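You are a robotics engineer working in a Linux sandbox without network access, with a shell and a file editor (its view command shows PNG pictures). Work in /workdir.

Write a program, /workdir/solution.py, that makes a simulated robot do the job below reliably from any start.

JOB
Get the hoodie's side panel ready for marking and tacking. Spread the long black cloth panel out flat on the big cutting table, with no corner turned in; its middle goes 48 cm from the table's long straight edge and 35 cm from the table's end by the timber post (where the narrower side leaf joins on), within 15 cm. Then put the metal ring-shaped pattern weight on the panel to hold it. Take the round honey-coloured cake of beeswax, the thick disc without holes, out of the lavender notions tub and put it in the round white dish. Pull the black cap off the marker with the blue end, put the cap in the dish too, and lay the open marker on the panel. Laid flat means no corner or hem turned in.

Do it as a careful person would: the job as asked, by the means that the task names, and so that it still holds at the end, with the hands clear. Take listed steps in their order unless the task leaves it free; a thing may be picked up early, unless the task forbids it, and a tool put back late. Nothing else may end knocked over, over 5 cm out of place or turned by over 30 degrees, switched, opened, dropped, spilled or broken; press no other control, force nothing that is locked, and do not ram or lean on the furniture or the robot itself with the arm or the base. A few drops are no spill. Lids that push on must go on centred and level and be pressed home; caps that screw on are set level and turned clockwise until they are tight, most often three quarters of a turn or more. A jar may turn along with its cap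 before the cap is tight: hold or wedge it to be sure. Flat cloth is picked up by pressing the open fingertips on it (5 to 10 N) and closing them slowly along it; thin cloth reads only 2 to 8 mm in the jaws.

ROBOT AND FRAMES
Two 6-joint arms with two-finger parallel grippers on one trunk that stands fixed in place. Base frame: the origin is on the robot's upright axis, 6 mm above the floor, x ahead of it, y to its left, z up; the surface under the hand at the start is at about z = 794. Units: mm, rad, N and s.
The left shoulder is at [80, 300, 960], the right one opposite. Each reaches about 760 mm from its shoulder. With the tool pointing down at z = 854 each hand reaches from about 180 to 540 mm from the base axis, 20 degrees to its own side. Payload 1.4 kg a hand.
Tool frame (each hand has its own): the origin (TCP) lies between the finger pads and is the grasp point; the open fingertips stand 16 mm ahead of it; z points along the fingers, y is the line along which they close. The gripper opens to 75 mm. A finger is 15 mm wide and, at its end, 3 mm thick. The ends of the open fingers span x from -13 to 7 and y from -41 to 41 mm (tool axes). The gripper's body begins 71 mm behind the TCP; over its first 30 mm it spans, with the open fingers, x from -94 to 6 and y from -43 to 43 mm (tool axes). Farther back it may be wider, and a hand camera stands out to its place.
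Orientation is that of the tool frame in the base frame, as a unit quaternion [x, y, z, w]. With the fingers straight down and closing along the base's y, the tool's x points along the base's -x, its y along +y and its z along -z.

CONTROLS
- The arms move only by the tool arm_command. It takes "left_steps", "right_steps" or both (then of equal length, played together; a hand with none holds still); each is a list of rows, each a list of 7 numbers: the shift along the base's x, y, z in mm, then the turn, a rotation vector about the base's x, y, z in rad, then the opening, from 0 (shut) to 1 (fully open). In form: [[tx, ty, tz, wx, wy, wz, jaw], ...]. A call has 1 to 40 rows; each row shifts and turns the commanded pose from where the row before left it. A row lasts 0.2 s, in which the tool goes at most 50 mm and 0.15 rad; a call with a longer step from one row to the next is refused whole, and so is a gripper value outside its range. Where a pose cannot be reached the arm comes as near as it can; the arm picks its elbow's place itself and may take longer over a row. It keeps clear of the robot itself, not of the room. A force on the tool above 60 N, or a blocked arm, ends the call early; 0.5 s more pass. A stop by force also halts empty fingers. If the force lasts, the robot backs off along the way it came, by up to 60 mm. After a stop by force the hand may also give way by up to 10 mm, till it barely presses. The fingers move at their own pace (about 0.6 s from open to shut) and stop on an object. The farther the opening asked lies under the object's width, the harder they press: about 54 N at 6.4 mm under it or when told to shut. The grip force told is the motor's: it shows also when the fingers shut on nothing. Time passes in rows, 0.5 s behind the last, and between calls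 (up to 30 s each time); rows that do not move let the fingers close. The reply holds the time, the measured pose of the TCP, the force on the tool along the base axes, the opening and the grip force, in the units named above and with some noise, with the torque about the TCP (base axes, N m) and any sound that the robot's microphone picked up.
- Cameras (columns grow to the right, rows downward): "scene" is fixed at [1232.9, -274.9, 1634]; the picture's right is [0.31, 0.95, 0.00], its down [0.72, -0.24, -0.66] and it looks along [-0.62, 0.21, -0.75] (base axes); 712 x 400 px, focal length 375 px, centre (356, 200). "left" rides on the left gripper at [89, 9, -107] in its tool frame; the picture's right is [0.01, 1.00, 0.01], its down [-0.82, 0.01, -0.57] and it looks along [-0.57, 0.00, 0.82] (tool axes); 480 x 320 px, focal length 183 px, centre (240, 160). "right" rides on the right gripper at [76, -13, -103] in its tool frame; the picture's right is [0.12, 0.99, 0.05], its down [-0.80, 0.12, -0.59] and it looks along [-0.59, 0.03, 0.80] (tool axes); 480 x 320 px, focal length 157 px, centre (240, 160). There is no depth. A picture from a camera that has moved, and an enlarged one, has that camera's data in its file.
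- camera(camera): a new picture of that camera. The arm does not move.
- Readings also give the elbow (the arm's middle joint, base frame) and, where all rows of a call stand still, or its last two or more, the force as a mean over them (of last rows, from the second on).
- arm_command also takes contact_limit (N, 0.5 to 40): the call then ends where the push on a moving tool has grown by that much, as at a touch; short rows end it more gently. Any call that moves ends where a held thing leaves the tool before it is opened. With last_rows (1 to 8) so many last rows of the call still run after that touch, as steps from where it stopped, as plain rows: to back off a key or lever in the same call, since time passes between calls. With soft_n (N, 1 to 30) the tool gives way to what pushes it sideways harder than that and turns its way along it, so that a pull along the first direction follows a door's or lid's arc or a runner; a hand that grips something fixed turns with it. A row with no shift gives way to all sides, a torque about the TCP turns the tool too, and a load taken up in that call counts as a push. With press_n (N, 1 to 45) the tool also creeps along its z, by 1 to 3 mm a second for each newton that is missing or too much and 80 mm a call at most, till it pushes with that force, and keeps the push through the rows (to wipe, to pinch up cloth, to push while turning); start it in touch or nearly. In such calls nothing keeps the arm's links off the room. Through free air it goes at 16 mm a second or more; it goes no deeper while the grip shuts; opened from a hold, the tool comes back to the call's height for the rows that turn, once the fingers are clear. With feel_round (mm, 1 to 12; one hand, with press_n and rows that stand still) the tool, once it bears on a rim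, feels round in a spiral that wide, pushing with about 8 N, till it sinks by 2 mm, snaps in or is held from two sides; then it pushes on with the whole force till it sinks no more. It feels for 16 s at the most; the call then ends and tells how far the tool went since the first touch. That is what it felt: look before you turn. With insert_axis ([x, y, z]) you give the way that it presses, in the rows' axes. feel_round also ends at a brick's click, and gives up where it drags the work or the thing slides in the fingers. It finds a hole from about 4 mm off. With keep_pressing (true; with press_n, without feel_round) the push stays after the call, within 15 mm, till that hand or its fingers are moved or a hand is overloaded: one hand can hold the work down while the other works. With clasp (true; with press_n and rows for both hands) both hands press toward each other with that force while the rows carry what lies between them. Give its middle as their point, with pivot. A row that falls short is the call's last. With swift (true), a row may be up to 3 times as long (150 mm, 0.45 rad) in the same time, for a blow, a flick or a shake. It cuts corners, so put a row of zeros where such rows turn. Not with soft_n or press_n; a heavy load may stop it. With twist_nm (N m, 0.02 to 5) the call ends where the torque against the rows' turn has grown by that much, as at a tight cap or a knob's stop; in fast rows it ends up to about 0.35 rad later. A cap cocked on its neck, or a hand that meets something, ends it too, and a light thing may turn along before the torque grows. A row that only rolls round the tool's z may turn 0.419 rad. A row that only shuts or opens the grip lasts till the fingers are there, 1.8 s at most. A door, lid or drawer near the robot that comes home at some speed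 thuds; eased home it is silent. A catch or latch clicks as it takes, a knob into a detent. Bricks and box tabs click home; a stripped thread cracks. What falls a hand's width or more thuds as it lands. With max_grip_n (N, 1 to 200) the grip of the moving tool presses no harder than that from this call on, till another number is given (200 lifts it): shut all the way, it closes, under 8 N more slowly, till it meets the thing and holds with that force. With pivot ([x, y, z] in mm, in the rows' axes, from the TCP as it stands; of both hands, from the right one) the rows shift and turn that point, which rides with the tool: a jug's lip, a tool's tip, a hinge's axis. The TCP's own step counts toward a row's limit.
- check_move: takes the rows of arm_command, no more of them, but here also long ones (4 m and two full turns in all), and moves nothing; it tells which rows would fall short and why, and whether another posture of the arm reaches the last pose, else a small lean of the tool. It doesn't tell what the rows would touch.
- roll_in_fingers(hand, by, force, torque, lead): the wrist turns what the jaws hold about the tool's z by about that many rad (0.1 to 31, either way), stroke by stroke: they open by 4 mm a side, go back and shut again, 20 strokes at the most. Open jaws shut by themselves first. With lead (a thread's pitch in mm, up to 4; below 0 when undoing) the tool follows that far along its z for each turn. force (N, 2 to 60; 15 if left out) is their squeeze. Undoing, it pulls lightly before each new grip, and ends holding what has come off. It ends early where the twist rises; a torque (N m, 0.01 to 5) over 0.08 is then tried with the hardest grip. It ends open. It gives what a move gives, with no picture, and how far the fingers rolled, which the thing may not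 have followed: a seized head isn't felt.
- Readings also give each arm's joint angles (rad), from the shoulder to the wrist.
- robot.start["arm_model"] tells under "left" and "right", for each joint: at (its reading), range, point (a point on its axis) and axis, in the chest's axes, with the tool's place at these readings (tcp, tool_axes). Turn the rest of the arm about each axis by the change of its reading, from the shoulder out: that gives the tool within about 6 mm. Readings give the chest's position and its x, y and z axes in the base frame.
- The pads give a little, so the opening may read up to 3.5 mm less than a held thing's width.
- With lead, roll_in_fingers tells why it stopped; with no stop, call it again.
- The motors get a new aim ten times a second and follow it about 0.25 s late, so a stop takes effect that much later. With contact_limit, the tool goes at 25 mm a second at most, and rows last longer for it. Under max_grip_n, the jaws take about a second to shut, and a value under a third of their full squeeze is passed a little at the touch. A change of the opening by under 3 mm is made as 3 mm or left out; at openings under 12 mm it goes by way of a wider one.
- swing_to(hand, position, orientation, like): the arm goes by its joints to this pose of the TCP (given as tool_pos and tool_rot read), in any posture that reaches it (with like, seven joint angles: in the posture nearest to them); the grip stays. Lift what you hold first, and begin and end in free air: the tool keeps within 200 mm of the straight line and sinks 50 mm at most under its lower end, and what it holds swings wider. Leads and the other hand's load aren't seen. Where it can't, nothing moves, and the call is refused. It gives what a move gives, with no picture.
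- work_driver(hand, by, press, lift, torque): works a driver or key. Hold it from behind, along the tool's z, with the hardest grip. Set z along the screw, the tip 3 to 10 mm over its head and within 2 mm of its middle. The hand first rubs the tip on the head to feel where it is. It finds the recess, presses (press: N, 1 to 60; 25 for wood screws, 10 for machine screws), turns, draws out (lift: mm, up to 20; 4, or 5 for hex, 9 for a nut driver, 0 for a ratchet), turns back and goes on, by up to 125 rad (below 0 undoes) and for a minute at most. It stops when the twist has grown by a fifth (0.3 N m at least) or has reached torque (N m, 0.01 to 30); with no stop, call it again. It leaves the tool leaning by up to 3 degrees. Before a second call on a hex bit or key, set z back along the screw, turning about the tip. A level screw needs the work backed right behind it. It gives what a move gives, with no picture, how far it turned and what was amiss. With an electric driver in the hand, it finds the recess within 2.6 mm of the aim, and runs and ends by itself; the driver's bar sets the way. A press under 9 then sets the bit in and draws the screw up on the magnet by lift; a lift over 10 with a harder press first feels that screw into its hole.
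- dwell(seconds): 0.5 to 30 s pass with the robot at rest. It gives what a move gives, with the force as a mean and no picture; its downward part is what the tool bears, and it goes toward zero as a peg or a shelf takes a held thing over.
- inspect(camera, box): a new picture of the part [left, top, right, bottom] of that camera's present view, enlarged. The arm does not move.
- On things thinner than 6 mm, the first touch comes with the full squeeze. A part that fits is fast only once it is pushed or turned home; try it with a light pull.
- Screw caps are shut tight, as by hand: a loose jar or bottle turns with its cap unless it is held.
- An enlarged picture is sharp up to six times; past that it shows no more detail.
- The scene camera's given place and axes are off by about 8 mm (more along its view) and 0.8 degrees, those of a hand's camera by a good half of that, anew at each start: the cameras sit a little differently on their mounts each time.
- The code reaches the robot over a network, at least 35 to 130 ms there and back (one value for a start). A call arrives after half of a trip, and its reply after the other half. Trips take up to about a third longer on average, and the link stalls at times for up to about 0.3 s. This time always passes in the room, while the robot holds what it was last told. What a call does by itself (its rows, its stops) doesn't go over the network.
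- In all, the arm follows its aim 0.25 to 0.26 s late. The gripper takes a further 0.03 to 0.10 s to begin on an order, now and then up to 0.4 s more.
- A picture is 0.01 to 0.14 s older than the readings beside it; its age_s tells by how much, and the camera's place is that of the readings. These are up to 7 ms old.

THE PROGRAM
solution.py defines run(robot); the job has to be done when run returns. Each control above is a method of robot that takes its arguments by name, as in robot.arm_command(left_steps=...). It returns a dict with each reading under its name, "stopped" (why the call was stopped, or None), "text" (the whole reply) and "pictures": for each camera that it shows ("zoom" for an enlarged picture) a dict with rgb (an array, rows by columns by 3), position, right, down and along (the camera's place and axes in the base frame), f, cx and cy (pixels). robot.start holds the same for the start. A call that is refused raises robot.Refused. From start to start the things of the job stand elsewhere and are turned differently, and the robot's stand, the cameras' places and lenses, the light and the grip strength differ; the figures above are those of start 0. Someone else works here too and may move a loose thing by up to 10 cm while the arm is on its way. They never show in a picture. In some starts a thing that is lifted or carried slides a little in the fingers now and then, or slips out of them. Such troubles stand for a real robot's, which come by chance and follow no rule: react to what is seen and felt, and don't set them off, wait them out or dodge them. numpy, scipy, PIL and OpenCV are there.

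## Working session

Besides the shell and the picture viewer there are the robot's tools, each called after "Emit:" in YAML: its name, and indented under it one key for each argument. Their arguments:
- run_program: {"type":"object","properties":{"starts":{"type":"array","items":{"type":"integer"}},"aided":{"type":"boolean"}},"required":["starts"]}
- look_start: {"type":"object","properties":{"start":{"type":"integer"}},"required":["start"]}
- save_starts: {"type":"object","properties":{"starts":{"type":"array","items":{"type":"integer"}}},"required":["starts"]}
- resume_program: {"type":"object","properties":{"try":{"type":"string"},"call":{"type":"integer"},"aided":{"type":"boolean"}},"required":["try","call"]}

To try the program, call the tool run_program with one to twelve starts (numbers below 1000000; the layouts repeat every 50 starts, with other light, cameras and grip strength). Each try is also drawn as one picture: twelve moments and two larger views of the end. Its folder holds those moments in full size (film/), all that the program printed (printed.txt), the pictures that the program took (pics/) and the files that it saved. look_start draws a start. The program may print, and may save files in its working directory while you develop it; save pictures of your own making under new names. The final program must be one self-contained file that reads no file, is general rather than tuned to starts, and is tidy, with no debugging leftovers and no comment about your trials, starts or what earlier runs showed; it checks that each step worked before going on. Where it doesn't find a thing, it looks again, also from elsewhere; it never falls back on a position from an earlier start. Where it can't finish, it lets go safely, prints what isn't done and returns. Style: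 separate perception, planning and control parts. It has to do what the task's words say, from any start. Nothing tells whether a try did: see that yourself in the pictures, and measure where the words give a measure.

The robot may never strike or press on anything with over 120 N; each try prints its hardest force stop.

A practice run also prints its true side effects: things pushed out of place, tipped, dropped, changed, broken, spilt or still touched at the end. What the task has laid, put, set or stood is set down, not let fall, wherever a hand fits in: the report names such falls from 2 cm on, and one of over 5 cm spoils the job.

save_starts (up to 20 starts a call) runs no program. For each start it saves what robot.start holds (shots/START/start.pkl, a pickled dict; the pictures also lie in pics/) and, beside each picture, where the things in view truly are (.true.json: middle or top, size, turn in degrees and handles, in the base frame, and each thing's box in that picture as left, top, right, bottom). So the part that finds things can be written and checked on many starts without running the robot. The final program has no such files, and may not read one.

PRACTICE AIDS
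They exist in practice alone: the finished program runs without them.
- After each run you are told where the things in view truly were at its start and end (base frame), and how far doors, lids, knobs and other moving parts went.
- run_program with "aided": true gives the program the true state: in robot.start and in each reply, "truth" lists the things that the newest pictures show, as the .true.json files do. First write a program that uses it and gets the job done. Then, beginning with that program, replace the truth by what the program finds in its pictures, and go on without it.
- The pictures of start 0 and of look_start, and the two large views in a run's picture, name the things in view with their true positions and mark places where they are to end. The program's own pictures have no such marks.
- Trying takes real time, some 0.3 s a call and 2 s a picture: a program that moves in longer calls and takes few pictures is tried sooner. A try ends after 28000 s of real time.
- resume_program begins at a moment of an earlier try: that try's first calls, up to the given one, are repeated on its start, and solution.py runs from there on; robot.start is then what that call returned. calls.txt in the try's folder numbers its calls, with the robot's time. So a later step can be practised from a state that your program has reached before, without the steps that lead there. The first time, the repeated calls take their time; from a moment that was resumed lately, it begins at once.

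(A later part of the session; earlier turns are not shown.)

```bash
cd /workdir && cat src/30_find.py
```

```text
# ======================================================================================
# Perception: finding the things
# ======================================================================================

RED, GREEN, BLUE = range(3)
WORK_MIDDLE, WORK_HALF_SIZE = np.array([540.0, -100.0, 0.0]), (420, 640)
HEIGHT_DOUBT = 25.0                       # how far a thing may lie off its expected height


@dataclass
class Edge:
    """The table's long straight edge: a point on it and the way into the table."""
    point: np.ndarray
    inward: np.ndarray

    def goal(self, end):
        """Where the panel's middle belongs, given a point on the table's end."""
        along = np.cross(UP, self.inward)
        return (self.point + GOAL_FROM_EDGE * self.inward
                + ((end - self.point) @ along - GOAL_FROM_END) * along)


@dataclass
class Panel:
    middle: np.ndarray
    yaw: float                            # of the long side, pointing away from the robot
    length: float
    area: float
    outline: np.ndarray

    def moved(self, middle, yaw):
        outline = middle + (self.outline - self.middle) @ turn((yaw - self.yaw) * UP).T
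        return replace(self, middle=middle, yaw=yaw, outline=outline)

    def shortfall(self, spread):
        """For each way of the compass, how far its hem falls short of the spread panel's."""
        spread = spread.moved(self.middle, self.yaw)
        return (spread.outline @ COMPASS.T).max(axis=0) - (self.outline @ COMPASS.T).max(axis=0)


@dataclass
class Sighting:
    """Where a thing was seen: the middle of its top, or of the marker's blue band."""
    pos: np.ndarray
    axis: np.ndarray = None               # of a long thing; on the marker, toward its tip
    up: np.ndarray = None                 # the true vertical, as a close view shows it
    capped: bool = False


def plan_for(view, z, near=None, reach=140.0):
    """A plan at height z: of the whole work area, or a finer one around a place."""
    if near is None:
        return Plan(view, at_height(WORK_MIDDLE, z), WORK_HALF_SIZE, 2.0)
    return Plan(view, at_height(near, z), reach, 1.0)


def black_mask(plan):
    return plan.seen & (plan.smooth(plan.grey, plan.step / 2) < 0.42)


def tub_mask(plan):
    """The cells that the lavender tub covers."""
    lavender = plan.seen & (plan.tint(BLUE, RED) > 0.2) & (plan.rgb[..., BLUE] > 0.27)
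    lavender &= (plan.tint(BLUE, GREEN) > 0.16) & (plan.grey < 0.85)
    lavender = plan.morph(plan.morph(lavender, cv2.MORPH_OPEN, 3), cv2.MORPH_CLOSE, 8)
    mask = np.zeros(lavender.shape, np.uint8)
    for blob in plan.blobs(lavender, 1500)[:1]:
        cv2.fillConvexPoly(mask, cv2.convexHull(cv2.findNonZero(blob.astype(np.uint8))), 1)
    return mask > 0


def find_tub(view, table_z):
    """The outline of the tub's rim, or None."""
    plan = Plan(view, at_height(WORK_MIDDLE, table_z + TUB_HEIGHT), WORK_HALF_SIZE, 3.0)
    mask = tub_mask(plan)
    return plan.outline(mask) if mask.sum() * plan.step ** 2 > 60000 else None


def find_long_edge(view, table_z):
    """The table's long straight edge, which faces the robot, or None."""
    plan = Plan(view, np.array([260, -100, table_z]), (220, 600), 2.0)
    grey = plan.smooth(plan.rgb.min(axis=2), 2.0)
    usable = plan.morph(plan.seen & ~tub_mask(plan), cv2.MORPH_ERODE, 8)
    rise = np.gradient(grey, axis=0) * usable * (np.roll(grey, -4, axis=0) > 0.5)
    crest = (rise > 0.04) & (rise == ndimage.maximum_filter1d(rise, 9, axis=0))
    crest[[0, -1]] = False
    rows, columns = np.nonzero(crest)
    if len(rows) < 100:
        return None
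    before, top, after = (rise[rows + k, columns] for k in (-1, 0, 1))
    rows = rows + 0.5 * (before - after) / (before - 2 * top + after - 1e-9)
    points = plan.world(np.column_stack([rows, columns]))
    best = np.zeros(len(points), bool)
    for yaw in np.arange(-20, 20, 0.4) * DEG:
        offsets = points @ heading(yaw)
        counts = np.bincount(((offsets - offsets.min()) / 3).astype(int))
        close = abs(offsets - offsets.min() - 3 * counts.argmax() - 1.5) < 3
        best = max(best, close, key=np.sum)
    if best.sum() < 100:
        return None
    inward = line_normal(points[best])
    return Edge(at_height(inward * (points[best].mean(axis=0) @ inward), table_z), inward)


def line_normal(points):
    """The horizontal normal, pointing away from the robot, of the line through the points."""
    normal = np.linalg.svd((points - points.mean(axis=0))[:, :2], full_matrices=False)[2][1]
    return np.append(normal * np.sign(normal[0]), 0.0)


def find_table_end(view, edge):
    """A point on the piece of the table's end that stands out beyond the side leaf, or None."""
    plan = Plan(view, edge.point + (LEAF_WIDTH + 100) * edge.inward, (100, 600), 2.0,
                yaw_of(edge.inward))
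    pale = plan.seen & (plan.smooth(plan.rgb.min(axis=2), 2.0) > 0.58)
    pale = plan.morph(pale & (plan.tint(BLUE, RED) < 0.15), cv2.MORPH_OPEN, 10)
    gap = plan.seen & ~pale & (plan.tint(BLUE, RED) < 0.15)
    ends = []
    for row in np.flatnonzero(pale.any(axis=1)):
        last = np.flatnonzero(pale[row])[-1]
        if gap[row, last + 2:last + 12].sum() == 10 and pale[row, last - 20:last].sum() == 20:
            ends.append((row, last + 0.5))
    ends = np.reshape(ends, (-1, 2))
    straight = max((ends[abs(ends[:, 1] - column) <= 2] for column in ends[:, 1]), key=len,
                   default=ends)
    return plan.world(straight.mean(axis=0)) if len(straight) * plan.step >= 36 else None


def panel_mask(plan):
    """The cells of the black panel, whole or in part, with what lies on it; or None."""
    black = plan.morph(black_mask(plan) & ~tub_mask(plan), cv2.MORPH_OPEN, 4)
    for blob in plan.blobs(plan.morph(black, cv2.MORPH_CLOSE, 13), 0.35 * PANEL_LENGTH * PANEL_WIDTH):
        blob = ndimage.binary_fill_holes(blob)
        short, long = sorted(cv2.minAreaRect(cv2.findNonZero(blob.astype(np.uint8)))[1])
        around = plan.morph(blob, cv2.MORPH_DILATE, 14) & ~plan.morph(blob, cv2.MORPH_DILATE, 8)
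        on_white = np.mean((plan.grey[around] > 0.5) & plan.seen[around]) > 0.5
        fits = short * plan.step < 1.9 * PANEL_WIDTH and long * plan.step < 1.3 * PANEL_LENGTH
        if fits and on_white and np.median(plan.grey[blob]) < 0.27:
            return blob
    return None


def find_panel(view, table_z):
    """The panel, if the view shows all of it."""
    plan = plan_for(view, table_z + 1)
    mask = panel_mask(plan)
    if mask is None or np.mean(~plan.seen[plan.morph(mask, cv2.MORPH_GRADIENT, 4)]) > 0.02:
        return None
    points = plan.points[mask]
    middle = points.mean(axis=0)
    yaw = wrap(yaw_of(line_normal(points)) + 70 * DEG, np.pi) + 20 * DEG
    length = np.sqrt(12) * np.std(points @ heading(yaw))
    return Panel(middle, yaw, length, mask.sum() * plan.step ** 2, plan.outline(mask))


def match_panel(view, panel):
    """A known panel, moved to fit the part of it that a close view shows; or None."""
    best_score, best = 0.0, None
    for yaw in panel.yaw + np.arange(-12, 13, 2) * DEG:
        plan = Plan(view, panel.middle, (300, 200), 2.0, yaw)
        shape = np.zeros(plan.seen.shape, np.uint8)
        outline = plan.cells(panel.moved(panel.middle, yaw).outline)
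        cv2.fillPoly(shape, [outline[:, ::-1].round().astype(np.int32)], 1)
        hem = plan.morph(shape, cv2.MORPH_GRADIENT, 24) * (2.0 * shape - 1)
        hem = hem[50:-50, 50:-50].astype(np.float32)
        rays = view.origin - plan.points
        steepness = rays[..., 2] / np.linalg.norm(rays, axis=2)
        signed = plan.seen * (2.0 * black_mask(plan) - 1) * steepness ** 2
        scores = cv2.matchTemplate(signed.astype(np.float32), hem, cv2.TM_CCORR) / abs(hem).sum()
        scores = plan.smooth(scores, 5)
        if scores.max() > best_score:
            shift = np.array(np.unravel_index(scores.argmax(), scores.shape)) - 50
            best_score = scores.max()
            best = panel.moved(panel.middle + plan.step * shift @ plan.axes, yaw)
    return best if best_score > 0.08 else None


def find_other_cloth(view, panel):
    """Outlines of the other black pieces on the table."""
    plan = plan_for(view, panel.middle[2])
    black = plan.morph(black_mask(plan) & ~tub_mask(plan), cv2.MORPH_OPEN, 12)
    return [plan.outline(blob) for blob in plan.blobs(black, 1200)
            if blob.sum() * plan.step ** 2 < 0.4 * panel.area]


def circle_score(plan, field, radius, slack):
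    """For each cell, how fully a circle of this radius around it is drawn by edges (0 to 1)."""
    half = int((radius + 3 * slack) / plan.step) + 1
    rows, columns = np.mgrid[-half:half + 1, -half:half + 1] * plan.step
    weight = np.exp(-0.5 * ((np.hypot(rows, columns) - radius) / slack) ** 2)
    kernel = weight / weight.sum() * np.exp(2j * np.arctan2(columns, rows))
    return sum(cv2.filter2D(part(field).astype(np.float32), -1, part(kernel).astype(np.float32),
                            borderType=cv2.BORDER_CONSTANT) for part in (np.real, np.imag))


def best_circle(view, plan, score_at, least):
    """The best round thing in a plan, or None if its score is under `least`.

    A thing that looks too large is nearer than the plan's height, so a close view also tells
    how high it lies. `score_at` gives the scores of all cells for an apparent scale.
    """
    steps = int(np.clip(HEIGHT_DOUBT / (view.origin[2] - plan.corner[2]), 0, 0.25) / 0.02) + 1
    scales = np.exp(0.02 * np.arange(-steps, steps + 1))
    scores = np.array([score_at(scale) for scale in scales])
    if scores.max() < least:
        return None
    cell = np.unravel_index(scores.argmax(), scores.shape)[1:]
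    close = np.linalg.norm(plan.points - plan.points[cell], axis=2) < 5
    weights = np.maximum(scores[:, close] - 0.8 * scores.max(), 0) ** 2
    place = np.average(plan.points[close], axis=0, weights=weights.sum(axis=0))
    scale = np.average(scales, weights=weights.sum(axis=1)) if steps > 6 else 1.0
    return Sighting(view.origin + (place - view.origin) / scale)


def fit_outlines(view, guess, outlines, doubt, lean):
    """Sights a thing near a guess in a close view, by its outlines about that point; or None.

    The hand is some degrees off its readings, so the thing may seem to lean. Many places and
    leans are tried, ever closer to those that put the outlines on sharp edges.
    """
    right, down = np.gradient(cv2.GaussianBlur(np.log(view.rgb + 25), (0, 0), 1), axis=(1, 0))
    field = ((right + 1j * down) ** 2).mean(axis=2)
    field /= abs(field) + ndimage.gaussian_filter(abs(field), 3) + 0.008 ** 2
    field = (field - 0.6 * ndimage.gaussian_filter(field, 6)) * (view.hidden == 0)
    random, best = np.random.default_rng(0), np.zeros((1, 5))
    for spread in (1, 0.2, 0.15, 0.1, 0.05):
        tries = random.choice(best, 20000)
        tries = np.clip(tries + random.uniform(-spread, spread, tries.shape), -1, 1)
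        places, slopes = guess + doubt * tries[:, :3], lean * tries[:, 3:]
        blurred, hits = ndimage.gaussian_filter(field, 0.7 + 2 * spread), []
        for outline in outlines:
            rise = slopes @ outline[:, :2].T
            pixels = view.project(places[:, None] + outline + rise[..., None] * UP)
            along = (np.roll(pixels, 1, axis=1) - np.roll(pixels, -1, axis=1)) @ [1, 1j]
            edges = ndimage.map_coordinates(blurred, [pixels[..., 1], pixels[..., 0]], order=1)
            hits.append(-np.real(edges * np.exp(-2j * np.angle(along))))
        scores = np.hstack(hits).mean(axis=1)
        best = tries[np.argsort(-scores)[:200]]
    winner = scores.argmax()
    dbg('rim', scores.max(), places[winner] - guess, slopes[winner] / DEG)
    if scores[winner] < 0.24:
        return None
    return Sighting(places[winner], up=unit(np.append(-slopes[winner], 1)))


def find_ring(view, z, near=None):
    """The ring weight. It mirrors the room, so only its shape is used."""
    plan = plan_for(view, z, near)
    field = plan.edge_field() * ~tub_mask(plan)

    def score_at(scale):
        rim = np.maximum(circle_score(plan, field, scale * (RING_RADIUS - 0.3), 1.0), 0)
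        hole = np.maximum(circle_score(plan, field, scale * RING_HOLE, 0.8), 0)
        return np.cbrt(rim * rim * hole)
    return best_circle(view, plan, score_at, 0.4)


def find_dish(view, z, near=None):
    """The white dish, by its rim."""
    plan = plan_for(view, z, near, 180.0)
    field = plan.edge_field()
    white = (plan.smooth((plan.rgb.min(axis=2) > 0.4) | ~plan.seen, 30) > 0.6) & ~tub_mask(plan)
    return best_circle(
        view, plan, lambda scale: white * circle_score(plan, field, scale * DISH_RADIUS, 1.3), 0.33)


def fit_dish(view, guess):
    return fit_outlines(view, guess, [DISH_RADIUS * COMPASS], [40, 40, HEIGHT_DOUBT], 7 * DEG)


def find_wax(view, z, near=None):
    """The beeswax: a plain honey-coloured disc. Its axis points to a bulky neighbour, if any."""
    plan = plan_for(view, z, near)
    warm, yellow = plan.tint(RED, GREEN), plan.tint(GREEN, BLUE)
    honey = plan.seen & (warm + yellow > 0.2) & (yellow > 0.09) & (warm > 0) & (warm < 0.4)
    face = plan.disc(WAX_RADIUS - 5).astype(np.float32)
    plain = cv2.filter2D(honey.astype(np.float32), -1, face / face.sum()) > 0.8
    field = plan.edge_field()
    wax = best_circle(
        view, plan, lambda scale: plain * circle_score(plan, field, scale * WAX_TOP_RADIUS, 0.8), 0.4)
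    if wax:
        around = np.arange(32, 56, 4)[:, None, None] * COMPASS
        points = view.on_plane(view.project(wax.pos), z) + around
        bulk = plan.morph(plan.seen & (warm + yellow > -0.12), cv2.MORPH_OPEN, 10)
        toward = plan.sample(bulk, points).mean(axis=0) @ COMPASS / len(COMPASS)
        wax.axis = unit(toward) if norm(toward) > 0.08 else None
    return wax


def find_marker(view, z, near=None):
    """The lying marker with the blue end: a blue band with a white barrel running from it."""
    plan = plan_for(view, z, near, 200.0)
    blue = plan.seen & (plan.tint(BLUE, RED) > 0.3) & (plan.tint(BLUE, GREEN) > 0.17)
    blue &= (plan.rgb[..., BLUE] > 0.3) & ~plan.morph(tub_mask(plan), cv2.MORPH_DILATE, 8)
    field, blueness = plan.edge_field(), plan.tint(BLUE, RED) - 0.25
    yaws = np.arange(0, 360, 1.0) * DEG
    axes = np.array([heading(yaw) for yaw in yaws])

    def strip(layer, band, start, end, aside=0.0):
        """The layer's mean along a stretch of the marker, for each way that it might point."""
        points = band + np.linspace(start, end, 16)[:, None, None] * axes
        return plan.sample(layer, points + aside * np.cross(UP, axes)).mean(axis=0)

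    best_score, best = 0.4, None
    for blob in plan.blobs(blue, 40)[:12]:
        if blob.sum() * plan.step ** 2 > 700:
            continue
        band = np.average(plan.points[blob], axis=0, weights=blueness[blob])
        sides = np.mean([np.max([-strip(field.real, band, 12, 80, side * aside) * np.cos(2 * yaws)
                                 - strip(field.imag, band, 12, 80, side * aside) * np.sin(2 * yaws)
                                 for aside in (7, 8.5, 10)], axis=0) for side in (-1, 1)], axis=0)
        white = strip((plan.grey > 0.35) | ~plan.seen, band, 15, 78)
        cap = np.mean([strip(black_mask(plan), band, BAND_TO_CAP + 6, BAND_TO_CAP + 28, aside)
                       for aside in (-7, -4, 0, 4, 7)], axis=0)
        beside = np.mean([strip(black_mask(plan), band, BAND_TO_CAP, BAND_TO_CAP + 20, aside)
                          for aside in (-16, -13, 13, 16)], axis=0)
        score = (sides + np.maximum(cap - beside, 0)) * (white > 0.85)
        score = ndimage.gaussian_filter1d(score, 1.0, mode="wrap")
        way = score.argmax()
        if score[way] > best_score:
            best_score, best = score[way], Sighting(band, axes[way], cap[way] - beside[way] > 0.55)
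    return best


def find_cap(view, z, near=None):
    """The marker's cap: a black stub that stands out from pale surroundings."""
    plan = plan_for(view, z, near)
    black, stubs = plan.morph(black_mask(plan), cv2.MORPH_CLOSE, 2), []
    for blob in plan.blobs(plan.morph(black, cv2.MORPH_OPEN, 4), 230):
        around = plan.morph(blob, cv2.MORPH_DILATE, 8) & ~plan.morph(blob, cv2.MORPH_DILATE, 4)
        if blob.sum() * plan.step ** 2 < 1700 and np.mean(plan.grey[around] > 0.42) > 0.75:
            points = plan.points[blob]
            stubs.append(Sighting(points.mean(axis=0), np.cross(UP, line_normal(points))))
    expected = WORK_MIDDLE if near is None else near
    return min(stubs, key=lambda stub: norm(flat(stub.pos - expected)), default=None)


def find_held_cap(views, expected, axis):
    """The middle of the cap on a marker that is held in the air near a place, or None.

    It is the place at which all the views show a black cap on a white barrel, of which one or
    the other stands out from whatever lies behind.
    """
    places = expected + box(*[np.arange(-45, 46, 1.5)] * 3)
    across = unit(np.cross(axis, UP))
    rim = expected + CAP_RADIUS * COMPASS[:, :2] @ [across, np.cross(axis, across)]
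    scores = np.zeros(len(places))
    for view in views:
        way = unit(view.origin - expected)
        facing = view.moved(expected, turn(np.arccos(way[2]) * unit(np.cross(way, UP))), 0)
        plan = Plan(facing, expected, 90, 1.0)
        cap, barrel = (plan.fill(facing.on_plane(view.project(np.vstack(
            [rim + end * CAP_LENGTH * axis for end in ends])), expected[2]))
            for ends in ((0.5, -0.5), (-0.5, -1.5)))
        marker = cap | barrel
        around_cap, around_barrel = (plan.morph(part, cv2.MORPH_DILATE, 6) & ~marker
                                     for part in (cap, barrel))
        pattern = sum(weight * part / max(part.sum(), 1) for weight, part in (
            (1, cap), (-0.7, around_cap), (-1, marker & ~cap), (0.7, around_barrel)))
        fit = plan.smooth(cv2.filter2D(black_mask(plan).astype(np.float32), -1, pattern), 1.5)
        scores += plan.sample(fit, facing.on_plane(view.project(places), expected[2]))
    dbg('held cap', scores.max() / len(views), places[scores.argmax()] - expected)
    return places[scores.argmax()] if scores.max() > 0.45 * len(views) else None


def find_fingertip(view, tip, root):
    """The pixel of a dark fingertip against a pale background, near where it should be."""
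    guess, per_mm = view.project(tip), view.focal / view.depth(tip)
    pixels = np.stack(np.indices(view.hidden.shape)[::-1], -1)
    window = np.linalg.norm(pixels - guess, axis=2) < 17 * per_mm
    grey = cv2.GaussianBlur(view.rgb.mean(axis=2), (0, 0), 0.2 * per_mm)
    dark, pale = np.percentile(grey[window], [1, 60])
    labels, count = ndimage.label(window & (grey < 0.6 * dark + 0.4 * pale))
    if pale < 1.6 * dark or count == 0:
        return None
    finger = pixels[labels == 1 + np.bincount(labels.ravel())[1:].argmax()]
    ahead = finger @ unit(guess - view.project(root)) / per_mm
    wedge_area = np.sum(ahead > ahead.max() - 6) / per_mm ** 2
    return finger[ahead > ahead.max() - 1].mean(axis=0) if 15 < wedge_area < 45 else None


def find_camera_shift(view, opening):
    """How far a hand's camera sits from its given place; the view is in the tool frame."""
    tips = np.array([[6.0, side * (opening / 2 + 1.2), FINGERTIP] for side in (-1, 1)])
    pixels = [find_fingertip(view, tip, tip * [0, 1.1, -0.7]) for tip in tips]
    if any(pixel is None for pixel in pixels):
        return None
    fit = least_squares(lambda shift: (view.project(tips - shift) - pixels).ravel(), np.zeros(3))
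    miss = norm(fit.fun) * view.depth(tips[0]) / view.focal
    return fit.x if miss < 1.5 and norm(fit.x) < 20 else None
```

```bash
cd /workdir && cat src/40_plan.py src/50_control.py
```

```text
# ======================================================================================
# Planning
# ======================================================================================

TIP_CORNER = np.array([6.0, 0.0, FINGERTIP])      # where tilted fingers touch a flat top
PAD = np.array([1.0, 0.0, 12.0])                  # the part of the pads that takes low things
CAP_IN_HAND = np.array([-7.0, 0.0, 6.0])          # the cap's middle, when it is pulled off
SLIDE_OPENING, SLIDE_TILT, SLIDE_REACH = 66.0, 36 * DEG, 622.0
WAX_OPENING, WAX_TILT = 54.0, 30 * DEG
MARKER_OPENING, MARKER_TILT, BAND_TO_GRIP = 46.0, 10 * DEG, 20.0
CAP_OPENING, CAP_TILT = 52.0, 45 * DEG


class Obstacle:
    """An upright convex prism around some points, grown by a radius, up to a height."""

    def __init__(self, points, radius=0.0, top=0.0):
        self.support = (np.atleast_2d(points) @ COMPASS.T).max(axis=0) + radius
        self.top = top

    def aside(self, points):
        """How far points lie outside its ground plan; negative inside."""
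        return (points @ COMPASS.T - self.support).max(axis=-1)

    def gap(self, points):
        low = points[points[:, 2] < self.top + 40]
        return np.maximum(self.aside(low), low[:, 2] - self.top).min(initial=40.0)


SHOULDER_BAR = Obstacle(box((-40, 125), (-390, 390), (0,)), 0, 905)


def clearance(points, obstacles):
    return min((obstacle.gap(points) for obstacle in obstacles), default=40.0)


def room_beside(points, obstacles):
    return min(obstacle.aside(points).min() for obstacle in obstacles)


def ranked(options):
    """The options of (score, option) pairs, the best first."""
    return [option for _, option in sorted(options, key=lambda pair: -pair[0])]


def best_of(options):
    return next(iter(ranked(options)), None)


def standing(place, rot):
    """The pose in which the fingertips stand on a flat top, with their pads over a place on it."""
    return Pose(at_height(place - rot @ PAD, place[2] - (rot @ TIP_CORNER)[2]), rot)


def plan_route(chain, start, end, body, obstacles, table_z, pace):
    """The lowest way from one pose to another on which the body keeps clear of the obstacles."""
    options = []
    for lift in (40, 55, 75, 100, 125, 150, 175):
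        up, over = (chain.within_reach(pose.raised_to(table_z + lift)) for pose in (start, end))
        if up is None or over is None:
            continue
        across = chain.swing(up, over, pace)
        swept = np.vstack([pose.carry(body) for pose in across])
        gap = min(clearance(swept, obstacles), swept[:, 2].min() - table_z)
        options.append((gap, start.line_to(up, pace) + across + over.line_to(end, pace)))
        if gap > 18:
            break
    return best_of(options)


def plan_pose(chain, poses, opening, obstacles):
    """Of (cost, pose) pairs, a cheap pose that is within reach and leaves the hand room."""
    hand = hand_points(opening)
    return best_of((min(clearance(pose.carry(hand), obstacles), 25) - cost, pose)
                   for cost, pose in poses if chain.reaches(pose, pose.shifted(20 * UP)))


# ---- Moving the panel

def plan_slide(chain, panel, goal, obstacles):
    """Hand poses that slide the panel by its middle toward the goal without it meeting a thing.

    The panel may be turned on the way, and its near end should stay within easy reach.
    """
    hem, hand = panel.outline[::8] - panel.middle, hand_points(SLIDE_OPENING)
    outward, distance = unit(flat(goal - chain.foot)), norm(flat(goal - chain.foot))
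    options = []
    for reach, aside, twist in itertools.product(
            min(distance, SLIDE_REACH) + np.arange(-60, 21, 20), range(-50, 51, 25),
            np.arange(-30, 76, 15) * DEG):
        end = at_height(chain.foot + reach * outward + aside * np.cross(UP, outward),
                        panel.middle[2])
        miss, stretch = np.hypot(distance - reach, aside), max(reach - SLIDE_REACH, 0)
        rot = attitude(yaw_of(end - chain.foot), SLIDE_TILT + stretch / 5 * DEG)
        if miss > GOAL_TOLERANCE - 5 or not chain.reaches(standing(end, rot)):
            continue
        near_end = norm(flat(end - panel.length / 2 * heading(panel.yaw + twist) - chain.foot))
        hand_gap = clearance(standing(end, rot).carry(hand), obstacles)
        for turned_by in (0.1, 0.3, 0.6):
            stages = [(panel.middle + part * (end - panel.middle), twist * min(1, part / turned_by))
                      for part in np.linspace(0, 1, 21)]
            swept = np.vstack([middle + hem @ turn(angle * UP).T for middle, angle in stages[1:]])
            cloth_gap = room_beside(swept, obstacles)
            score = (min(cloth_gap, hand_gap + 10, 32) + 3 * min(cloth_gap - 10, 0)
                     - (miss / 50) ** 3 - 0.15 * max(near_end - 450, 0) - 0.2 * stretch
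                     - 2 * abs(twist) + turned_by)
            options.append((score, [standing(middle, turn((angle - twist) * UP) @ rot)
                                    for middle, angle in stages]))
    return next((way for way in ranked(options) if chain.reaches(*way)), None)


def plan_smoothing(chain, panel, spread):
    """Hand poses that draw out the part of the hem that falls short the most, if within reach."""
    shortfall, options = panel.shortfall(spread), []
    for outward, short, opposite in zip(COMPASS, shortfall, np.roll(shortfall, len(COMPASS) // 2)):
        reach = panel.outline @ outward
        hem = panel.outline[reach > reach.max() - 15].mean(axis=0)
        start = hem + 25 * unit(panel.middle - hem)
        rot = attitude(yaw_of(start - chain.foot), SLIDE_TILT)
        way = [standing(start + pull * outward, rot)
               for pull in np.linspace(0, short + max(opposite, 0) + 10, 8)]
        options.append((short + 0.5 * opposite, way))
    return next((way for way in ranked(options) if chain.reaches(*way)), None)


# ---- Grasps

def plan_ring_grasp(chain, ring, obstacles):
    """A grasp across the ring, tilted as far as it takes to reach out to the panel with it."""
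    foot = ring.pos - RING_HEIGHT * UP
    outward = yaw_of(foot - chain.foot)
    poses = ((4 * abs(yaw) - 30 * tilt, standing(foot, attitude(outward + yaw, tilt)))
             for yaw in np.arange(-90, 91, 10) * DEG for tilt in degrees(34, 28, 20, 10))
    return plan_pose(chain, poses, MAX_OPENING, obstacles)


def plan_wax_grasp(chain, wax, obstacles):
    """A grasp across the wax that faces its bulky neighbour, so that the fingers pass beside it."""
    foot = wax.pos - WAX_HEIGHT * UP
    outside = [obstacle for obstacle in obstacles if obstacle.aside(foot) > 0]
    if wax.axis is None or outside == obstacles:
        outward = yaw_of(foot - chain.foot)
        yaws = [(4 * abs(off), outward + off) for off in np.arange(-90, 91, 10) * DEG]
    else:
        yaws = [(30 * abs(off), yaw_of(wax.axis) + off) for off in degrees(0, 5, -5, 10, -10)]
    poses = ((cost + 30 * abs(tilt - WAX_TILT), standing(foot, attitude(yaw, tilt)))
             for cost, yaw in yaws for tilt in WAX_TILT + degrees(0, 3, 6, -8))
    return plan_pose(chain, poses, WAX_OPENING, outside)


def plan_marker_grasp(chain, marker, obstacles):
    """The grasp for working with the marker: by its blue end, with the tip under the camera."""
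    foot = marker.pos + BAND_TO_GRIP * marker.axis - BAND_HEIGHT * UP
    poses = ((100 * abs(off), standing(foot, attitude(yaw_of(-marker.axis) + off, MARKER_TILT)))
             for off in degrees(0, 10, -10))
    return plan_pose(chain, poses, MARKER_OPENING, obstacles)


def marker_in_hand():
    """The gripped point of the marker's axis and the way to its tip, in the tool frame."""
    grasp = standing(np.zeros(3), attitude(0, MARKER_TILT))
    return grasp.local(MARKER_RADIUS * UP), -grasp.rot[0]


def plan_rod_grasp(chain, foot, axis, obstacles):
    """Any grasp across a lying rod. If it is a little askew, the fingers straighten it."""
    poses = ((40 * abs(off) + 10 * tilt, standing(foot, attitude(yaw_of(way * axis) + off, tilt)))
             for way in (1, -1) for off in degrees(0, 15, -15, 30, -30) for tilt in degrees(22, 35))
    return plan_pose(chain, poses, MARKER_OPENING, obstacles)


def plan_any_marker_grasp(chain, marker, obstacles):
    middle = marker.pos + (MARKER_LENGTH / 2 - BAND_TO_END) * marker.axis
    return plan_rod_grasp(chain, middle - BAND_HEIGHT * UP, marker.axis, obstacles)


def plan_cap_grasp(chain, cap, obstacles):
    return plan_rod_grasp(chain, cap.pos - CAP_RADIUS * UP, cap.axis, obstacles)


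class Meeting:
    """How the two hands meet at the marker: one holds the barrel, the other the cap.

    The hands lie over to either side, which keeps the pull's lever on the weak wrists short,
    and high enough for them to spring apart when the cap gives.
    """
    place = np.array([390.0, -180.0, 935.0])
    level = turn(-30 * DEG * UP)
    axes = level @ turn([0, 15 * DEG, 0])
    to_tip = -axes[:, 0]
    cap = Pose.putting(CAP_IN_HAND, place, axes @ attitude(0, CAP_TILT, -52 * DEG))
    barrel = Pose.putting(marker_in_hand()[0],
                          place - (BAND_TO_CAP + CAP_LENGTH / 2 - BAND_TO_GRIP) * to_tip,
                          axes @ attitude(0, MARKER_TILT, 61 * DEG))
    camera_places = place + np.array([[-120, 95, 90], [-105, 55, 130], [-115, 5, 125]]) @ level.T
    looking = axes @ attitude(0, CAP_TILT - 6 * DEG, -52 * DEG)


# ---- Places to set things down

def plan_ring_spot(chain, panel, tilt, obstacles):
    """The pose that sets the ring down on the panel, as near to its middle as the arm reaches."""
    spots = [(back, panel.middle - back * heading(panel.yaw)) for back in range(0, 121, 10)]
    poses = ((0.3 * back + 40 * more + 4 * abs(yaw),
              standing(spot, attitude(yaw_of(spot - chain.foot) + yaw, tilt + more)))
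             for back, spot in spots for more in degrees(0, 3, 6) for yaw in degrees(0, 20, 40))
    return plan_pose(chain, poses, MAX_OPENING, obstacles)


def plan_wax_spot(chain, spot, tilt, obstacles):
    outward = yaw_of(spot - chain.foot)
    poses = ((4 * abs(yaw) + 60 * more, standing(spot, attitude(outward + yaw, tilt + more)))
             for yaw in np.arange(-60, 61, 10) * DEG for more in degrees(0, 4, 8))
    return plan_pose(chain, poses, WAX_OPENING, obstacles)


def plan_cap_spot(chain, dish, wax, cap, obstacles):
    """The pose that lays the cap into the dish beside the wax; `cap` is its axis in the hand."""
    hand, options = hand_points(30), []
    outward, table_z = yaw_of(dish - chain.foot), dish[2] - DISH_HEIGHT
    for side, yaw, tilt, roll in itertools.product(COMPASS[::3], np.arange(-30, 76, 15) * DEG,
                                                   np.arange(20, 46, 5) * DEG, degrees(0, -15, -30)):
        spot, rot = dish + 29 * side - 14 * UP, attitude(outward + yaw, tilt, roll)
        axis = rot @ unit(cap[-1] - cap[0])
        score = (min(norm(flat(spot - wax)), 38) - 8 * abs(axis @ side) - 25 * abs(axis[2])
                 - 8 * abs(roll))
        options.append((score, Pose.putting(cap.mean(axis=0), spot, rot)))
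    return next((pose for pose in ranked(options) if chain.reaches(pose, pose.shifted(35 * UP))
                 and clearance(pose.carry(hand), obstacles) > 15
                 and pose.carry(CAMERA_PARTS[0])[:, 2].min() > table_z + 18), None)


def plan_marker_spot(chain, panel, obstacles):
    """The pose that lays the open marker wholly on the panel, clear of what lies there."""
    cloth, hand, options = Obstacle(panel.outline), hand_points(30), []
    stretch = BAND_TO_END + BAND_TO_GRIP - np.linspace(0, MARKER_LENGTH, 9)
    grip = marker_in_hand()[0]
    for along, across, yaw in itertools.product(range(-130, 100, 10), range(-40, 41, 10),
                                                panel.yaw + np.arange(-70, 71, 10) * DEG):
        spot = panel.middle + turn(panel.yaw * UP) @ [along, across, MARKER_RADIUS]
        points = spot + np.outer(stretch, heading(yaw))
        margin, gap = -cloth.aside(points).max(), room_beside(points, obstacles) - MARKER_RADIUS
        if margin > -10 and gap > 5:
            options += [(min(margin, 30) + min(gap, 22) - 25 * abs(roll) - 70 * more,
                         (spot, yaw, MARKER_TILT + more, roll))
                        for roll in np.arange(-30, 31, 10) * DEG for more in degrees(0, 4, 8)]
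    poses = (Pose.putting(grip, spot, attitude(*angles)) for spot, *angles in ranked(options))
    return next((pose for pose in poses if chain.reaches(pose, pose.shifted(20 * UP))
                 and clearance(pose.carry(hand), obstacles) > 6), None)


def plan_spare_spot(chain, spine, tilt, handy_for, edge, obstacles):
    """The pose that sets a held thing down on the bare table, where it is handy for an arm.

    `spine` is the thing's middle line in the tool frame; it should end up pointing to that arm.
    """
    hand, options = hand_points(MAX_OPENING), []
    for x, y, yaw in itertools.product(range(250, 520, 30), range(-520, 40, 30),
                                       np.arange(-110, 111, 20) * DEG):
        spot = np.array([x, y, edge.point[2]])
        pose = standing(spot, attitude(yaw_of(spot - chain.foot) + yaw, tilt))
        points, to_arm = pose.carry(spine), flat(handy_for.foot - spot)
        room = min(room_beside(points, obstacles), ((points - edge.point) @ edge.inward).min())
        options.append((min(room, 75) + 0.2 * (points[-1] - points[0]) @ unit(to_arm)
                        - 0.1 * abs(norm(to_arm) - 330), pose))
    return next((pose for pose in ranked(options) if chain.reaches(pose, pose.shifted(30 * UP))
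                 and clearance(pose.carry(hand), obstacles) > 10), None)


# ======================================================================================
# Control
# ======================================================================================

class Trouble(Exception):
    """A step did not go as it should; the message tells what was seen or felt."""


def need(result, trouble):
    """Passes a result on; where there is none, raises this trouble."""
    if not result:
        raise Trouble(trouble)
    return result


class Load(NamedTuple):
    """What a hand holds."""
    kind: "Kind"
    spine: np.ndarray                     # points of its middle line, in the tool frame
    tilt: float                           # of the hand, when the thing lies level


class Arm:
    """One arm with its hand. Its joints are soft, so the pose it aims at is kept track of."""

    def __init__(self, rig, name):
        self.rig, self.name = rig, name
        start = rig.readings
        self.chain = Chain(start["arm_model"][name], np.array(start["chest position"]))
        self.aim, self.jaw = self.pose, min(self.opening, MAX_OPENING)
        self.load = None
        self.camera = self.pose.local(np.array(start["pictures"][name]["position"]))
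        self.camera_shift = None

    def reading(self, key):
        return np.array(self.rig.readings[f"{self.name}_{key}"], float)

    @property
    def pose(self):
        return Pose(self.reading("tool_pos"), Rotation.from_quat(self.reading("tool_rot")).as_matrix())

    @property
    def opening(self):
        return float(self.reading("opening"))

    def body(self):
        """Points of the hand and of what it holds, in the tool frame."""
        hand = hand_points(max(self.opening, self.jaw))
        if not self.load:
            return hand
        girth = self.load.kind.radius * COMPASS[::6] @ attitude(0, self.load.tilt)
        return np.vstack([hand, *(point + girth for point in self.load.spine)])

    def holds(self, kind):
        return bool(self.load) and self.load.kind is kind

    def play(self, poses, **options):
        self.rig.play({self: poses}, **options)

    def line(self, pose, pace=30.0):
        self.play(pose and self.aim.line_to(pose, pace))

    def move(self, pose, pace=12.0):
        """A straight move that ends in this pose itself, by aiming off as much as the arm sags."""
        now = self.pose
        aim = Pose(self.aim.pos + pose.pos - now.pos, pose.rot @ now.rot.T @ self.aim.rot)
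        if self.chain.solve(aim, 0.02) is None:
            aim = self.chain.within_reach(aim)
        self.play(aim and self.aim.line_to(aim, pace))

    def settle(self, pose, tolerance=2.0):
        for _ in range(4):
            self.move(pose)
            if norm(self.pose.pos - pose.pos) < tolerance:
                return

    def touch_down(self, pose, early, late):
        """Lowers the hand onto a pose, feeling from `early` above it to `late` below it.

        The hand has touched when it stays behind its sinking aim; tells whether it has.
        """
        self.move(pose.shifted((early + 12) * UP))
        self.move(pose.shifted(early * UP), 6.0)
        return self.sink(pose, late)

    def sink(self, pose, late):
        free_lag, borne = self.pose.pos[2] - self.aim.pos[2], 0.0
        while self.pose.pos[2] > pose.pos[2] - late:
            before = self.pose.pos
            self.line(Pose(self.aim.pos + 0.7 * flat(pose.pos - before) - 5 * UP,
                           turn(0.5 * turn_of(pose.rot @ self.pose.rot.T)) @ self.aim.rot), 6.0)
            lag = self.pose.pos[2] - self.aim.pos[2]
            if before[2] - self.pose.pos[2] > 3:
                free_lag = lag
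            borne = lag - free_lag
            if borne > 8 and lag > 12:
                return True
        return False

    def ease(self):
        """Lets up on what the hand stands on."""
        self.line(self.aim.shifted(6 * UP))

    def lift_off(self, height):
        """Takes the load off the fingertips where they are, then rises."""
        here = self.pose
        self.play(self.aim.line_to(here, 10.0) + here.line_to(here.shifted(8 * UP), 8.0))
        self.move(self.chain.within_reach(here.shifted(height * UP)) or here)

    def push(self, poses, force, pace=8.0):
        """Goes through the poses while pushing on what the hand touches with this force."""
        aims = [self.aim]
        for pose in poses:
            aim = self.chain.pushing(pose, force)
            if aim is None:
                raise Trouble(f"the {self.name} hand cannot push there")
            aims += aims[-1].line_to(aim, pace)
        self.play(aims[1:])

    def open_to(self, opening):
        self.jaw, self.load = min(opening, MAX_OPENING), None
        self.play([self.aim])

    def grip(self, load):
        """Shuts the fingers on a thing; lets go again if they do not stop at its width."""
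        self.jaw = 0.0
        self.play([self.aim] * 4, max_grip_n=load.kind.grip_force)
        shut = self.opening
        if abs(shut - 2 * load.kind.radius) > 5:
            self.open_to(shut + 12)
            raise Trouble(f"the fingers shut to {shut:.0f} mm, which is not the {load.kind.name}")
        self.load = load


class Rig:
    """The robot: its latest readings, its two arms and its cameras."""

    def __init__(self, robot):
        self.robot, self.readings = robot, robot.start
        self.arms = self.left, self.right = Arm(self, "left"), Arm(self, "right")
        self.scene_camera = View.of(robot.start["pictures"]["scene"])
        self.scene_shift = np.zeros(3)
        self.heard_pop = False

    def other(self, arm):
        return self.left if arm is self.right else self.right

    def play(self, ways, **options):
        """Aims each of these arms at its poses one after the other, a row each."""
        for arm, poses in ways.items():
            need(poses and all(poses), f"the {arm.name} hand cannot reach there")
        for first in range(0, max(map(len, ways.values())), 40):
            steps = {}
            for arm, poses in ways.items():
                aims = [arm.aim, *poses[first:first + 40]]
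                steps[f"{arm.name}_steps"] = [
                    [*map(float, [*(b.pos - a.pos), *turn_of(b.rot @ a.rot.T), arm.jaw / MAX_OPENING])]
                    for a, b in zip(aims, aims[1:])]
            try:
                self.readings = self.robot.arm_command(**steps, **options)
            except self.robot.Refused as refusal:
                raise Trouble(f"a move was refused: {refusal}") from refusal
            cut_short = self.readings["stopped"] or (
                "out of reach" in self.readings["text"] and "an arm fell short of its aim")
            for arm, poses in ways.items():
                arm.aim = arm.pose if cut_short else poses[first:first + 40][-1]
            self.heard_pop |= "heard: pop" in self.readings["text"]
            self.check_loads()
            need(not cut_short, cut_short)

    def check_loads(self):
        empty = [arm for arm in self.arms if arm.load and arm.opening < 1.2 * arm.load.kind.radius]
        lost = " and the ".join(arm.load.kind.name for arm in empty)
        for arm in empty:
            arm.load = None
        need(not empty, f"the {lost} slipped out of the fingers")

    def rest(self):
        """Lets the arms and fingers come to rest."""
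        self.readings = self.robot.dwell(seconds=1.5)
        self.check_loads()

    def pull_apart(self, puller, holder, direction):
        """Pulls harder and harder with both hands; tells whether what they hold has come apart."""
        pulls = {puller: direction, holder: -direction}
        aims = {arm: arm.aim for arm in pulls}
        span = (puller.pose.pos - holder.pose.pos) @ direction
        most = min(arm.chain.strength(aims[arm], direction) for arm in pulls)

        def ramp(first, last):
            self.play({arm: [arm.chain.pushing(aims[arm], force * pull)
                             for force in most * np.linspace(first, last, 13)[1:]]
                       for arm, pull in pulls.items()})

        for first, last in itertools.pairwise((0, 0.4, 0.5, 0.6, 0.7, 0.8, 0.9, 1)):
            ramp(first, last)
            dbg('pull', last * most, (puller.pose.pos - holder.pose.pos) @ direction - span)
            if (puller.pose.pos - holder.pose.pos) @ direction > span + 50:
                return True
        ramp(1, 0)
        return False

    def mask_arms(self, view, arms, carrier=None):
        for arm in arms:
            parts = [arm.pose.carry(part) for part in hand_parts(arm.opening)]
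            if arm is not carrier:
                joints = arm.chain.links(arm.reading("joint angles")[arm.chain.used])[0]
                girth = box(*[(-35, 35)] * 3)
                parts += [arm.pose.carry(part) for part in CAMERA_PARTS]
                parts += [np.vstack([a + girth, b + girth]) for a, b in zip(joints, joints[1:5])]
            view.hide(parts, 3 if arm is carrier else 20)
        return view

    def hand_view(self, arm, mask_other=True):
        view = View.of(self.robot.camera(camera=arm.name)["pictures"][arm.name])
        if arm.camera_shift is not None:
            view.origin += arm.pose.rot @ arm.camera_shift
        return self.mask_arms(view, self.arms if mask_other else [arm], arm)

    def scene_view(self, near=None, half_size=0.0):
        """The scene camera's view, or the part of it around a place, enlarged."""
        if near is None:
            picture = self.robot.camera(camera="scene")["pictures"]["scene"]
        else:
            camera, near = self.scene_camera, near - self.scene_shift
            size = np.array(camera.hidden.shape[::-1])
            half = np.array([1.2, 1.0]) * half_size * camera.focal / camera.depth(near)
            middle = np.clip(camera.project(near), half, size - half)
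            frame = np.concatenate([middle - half, middle + half]).astype(int).tolist()
            picture = self.robot.inspect(camera="scene", box=frame)["pictures"]["zoom"]
        view = View.of(picture)
        view.origin += self.scene_shift
        return self.mask_arms(view, self.arms)
```

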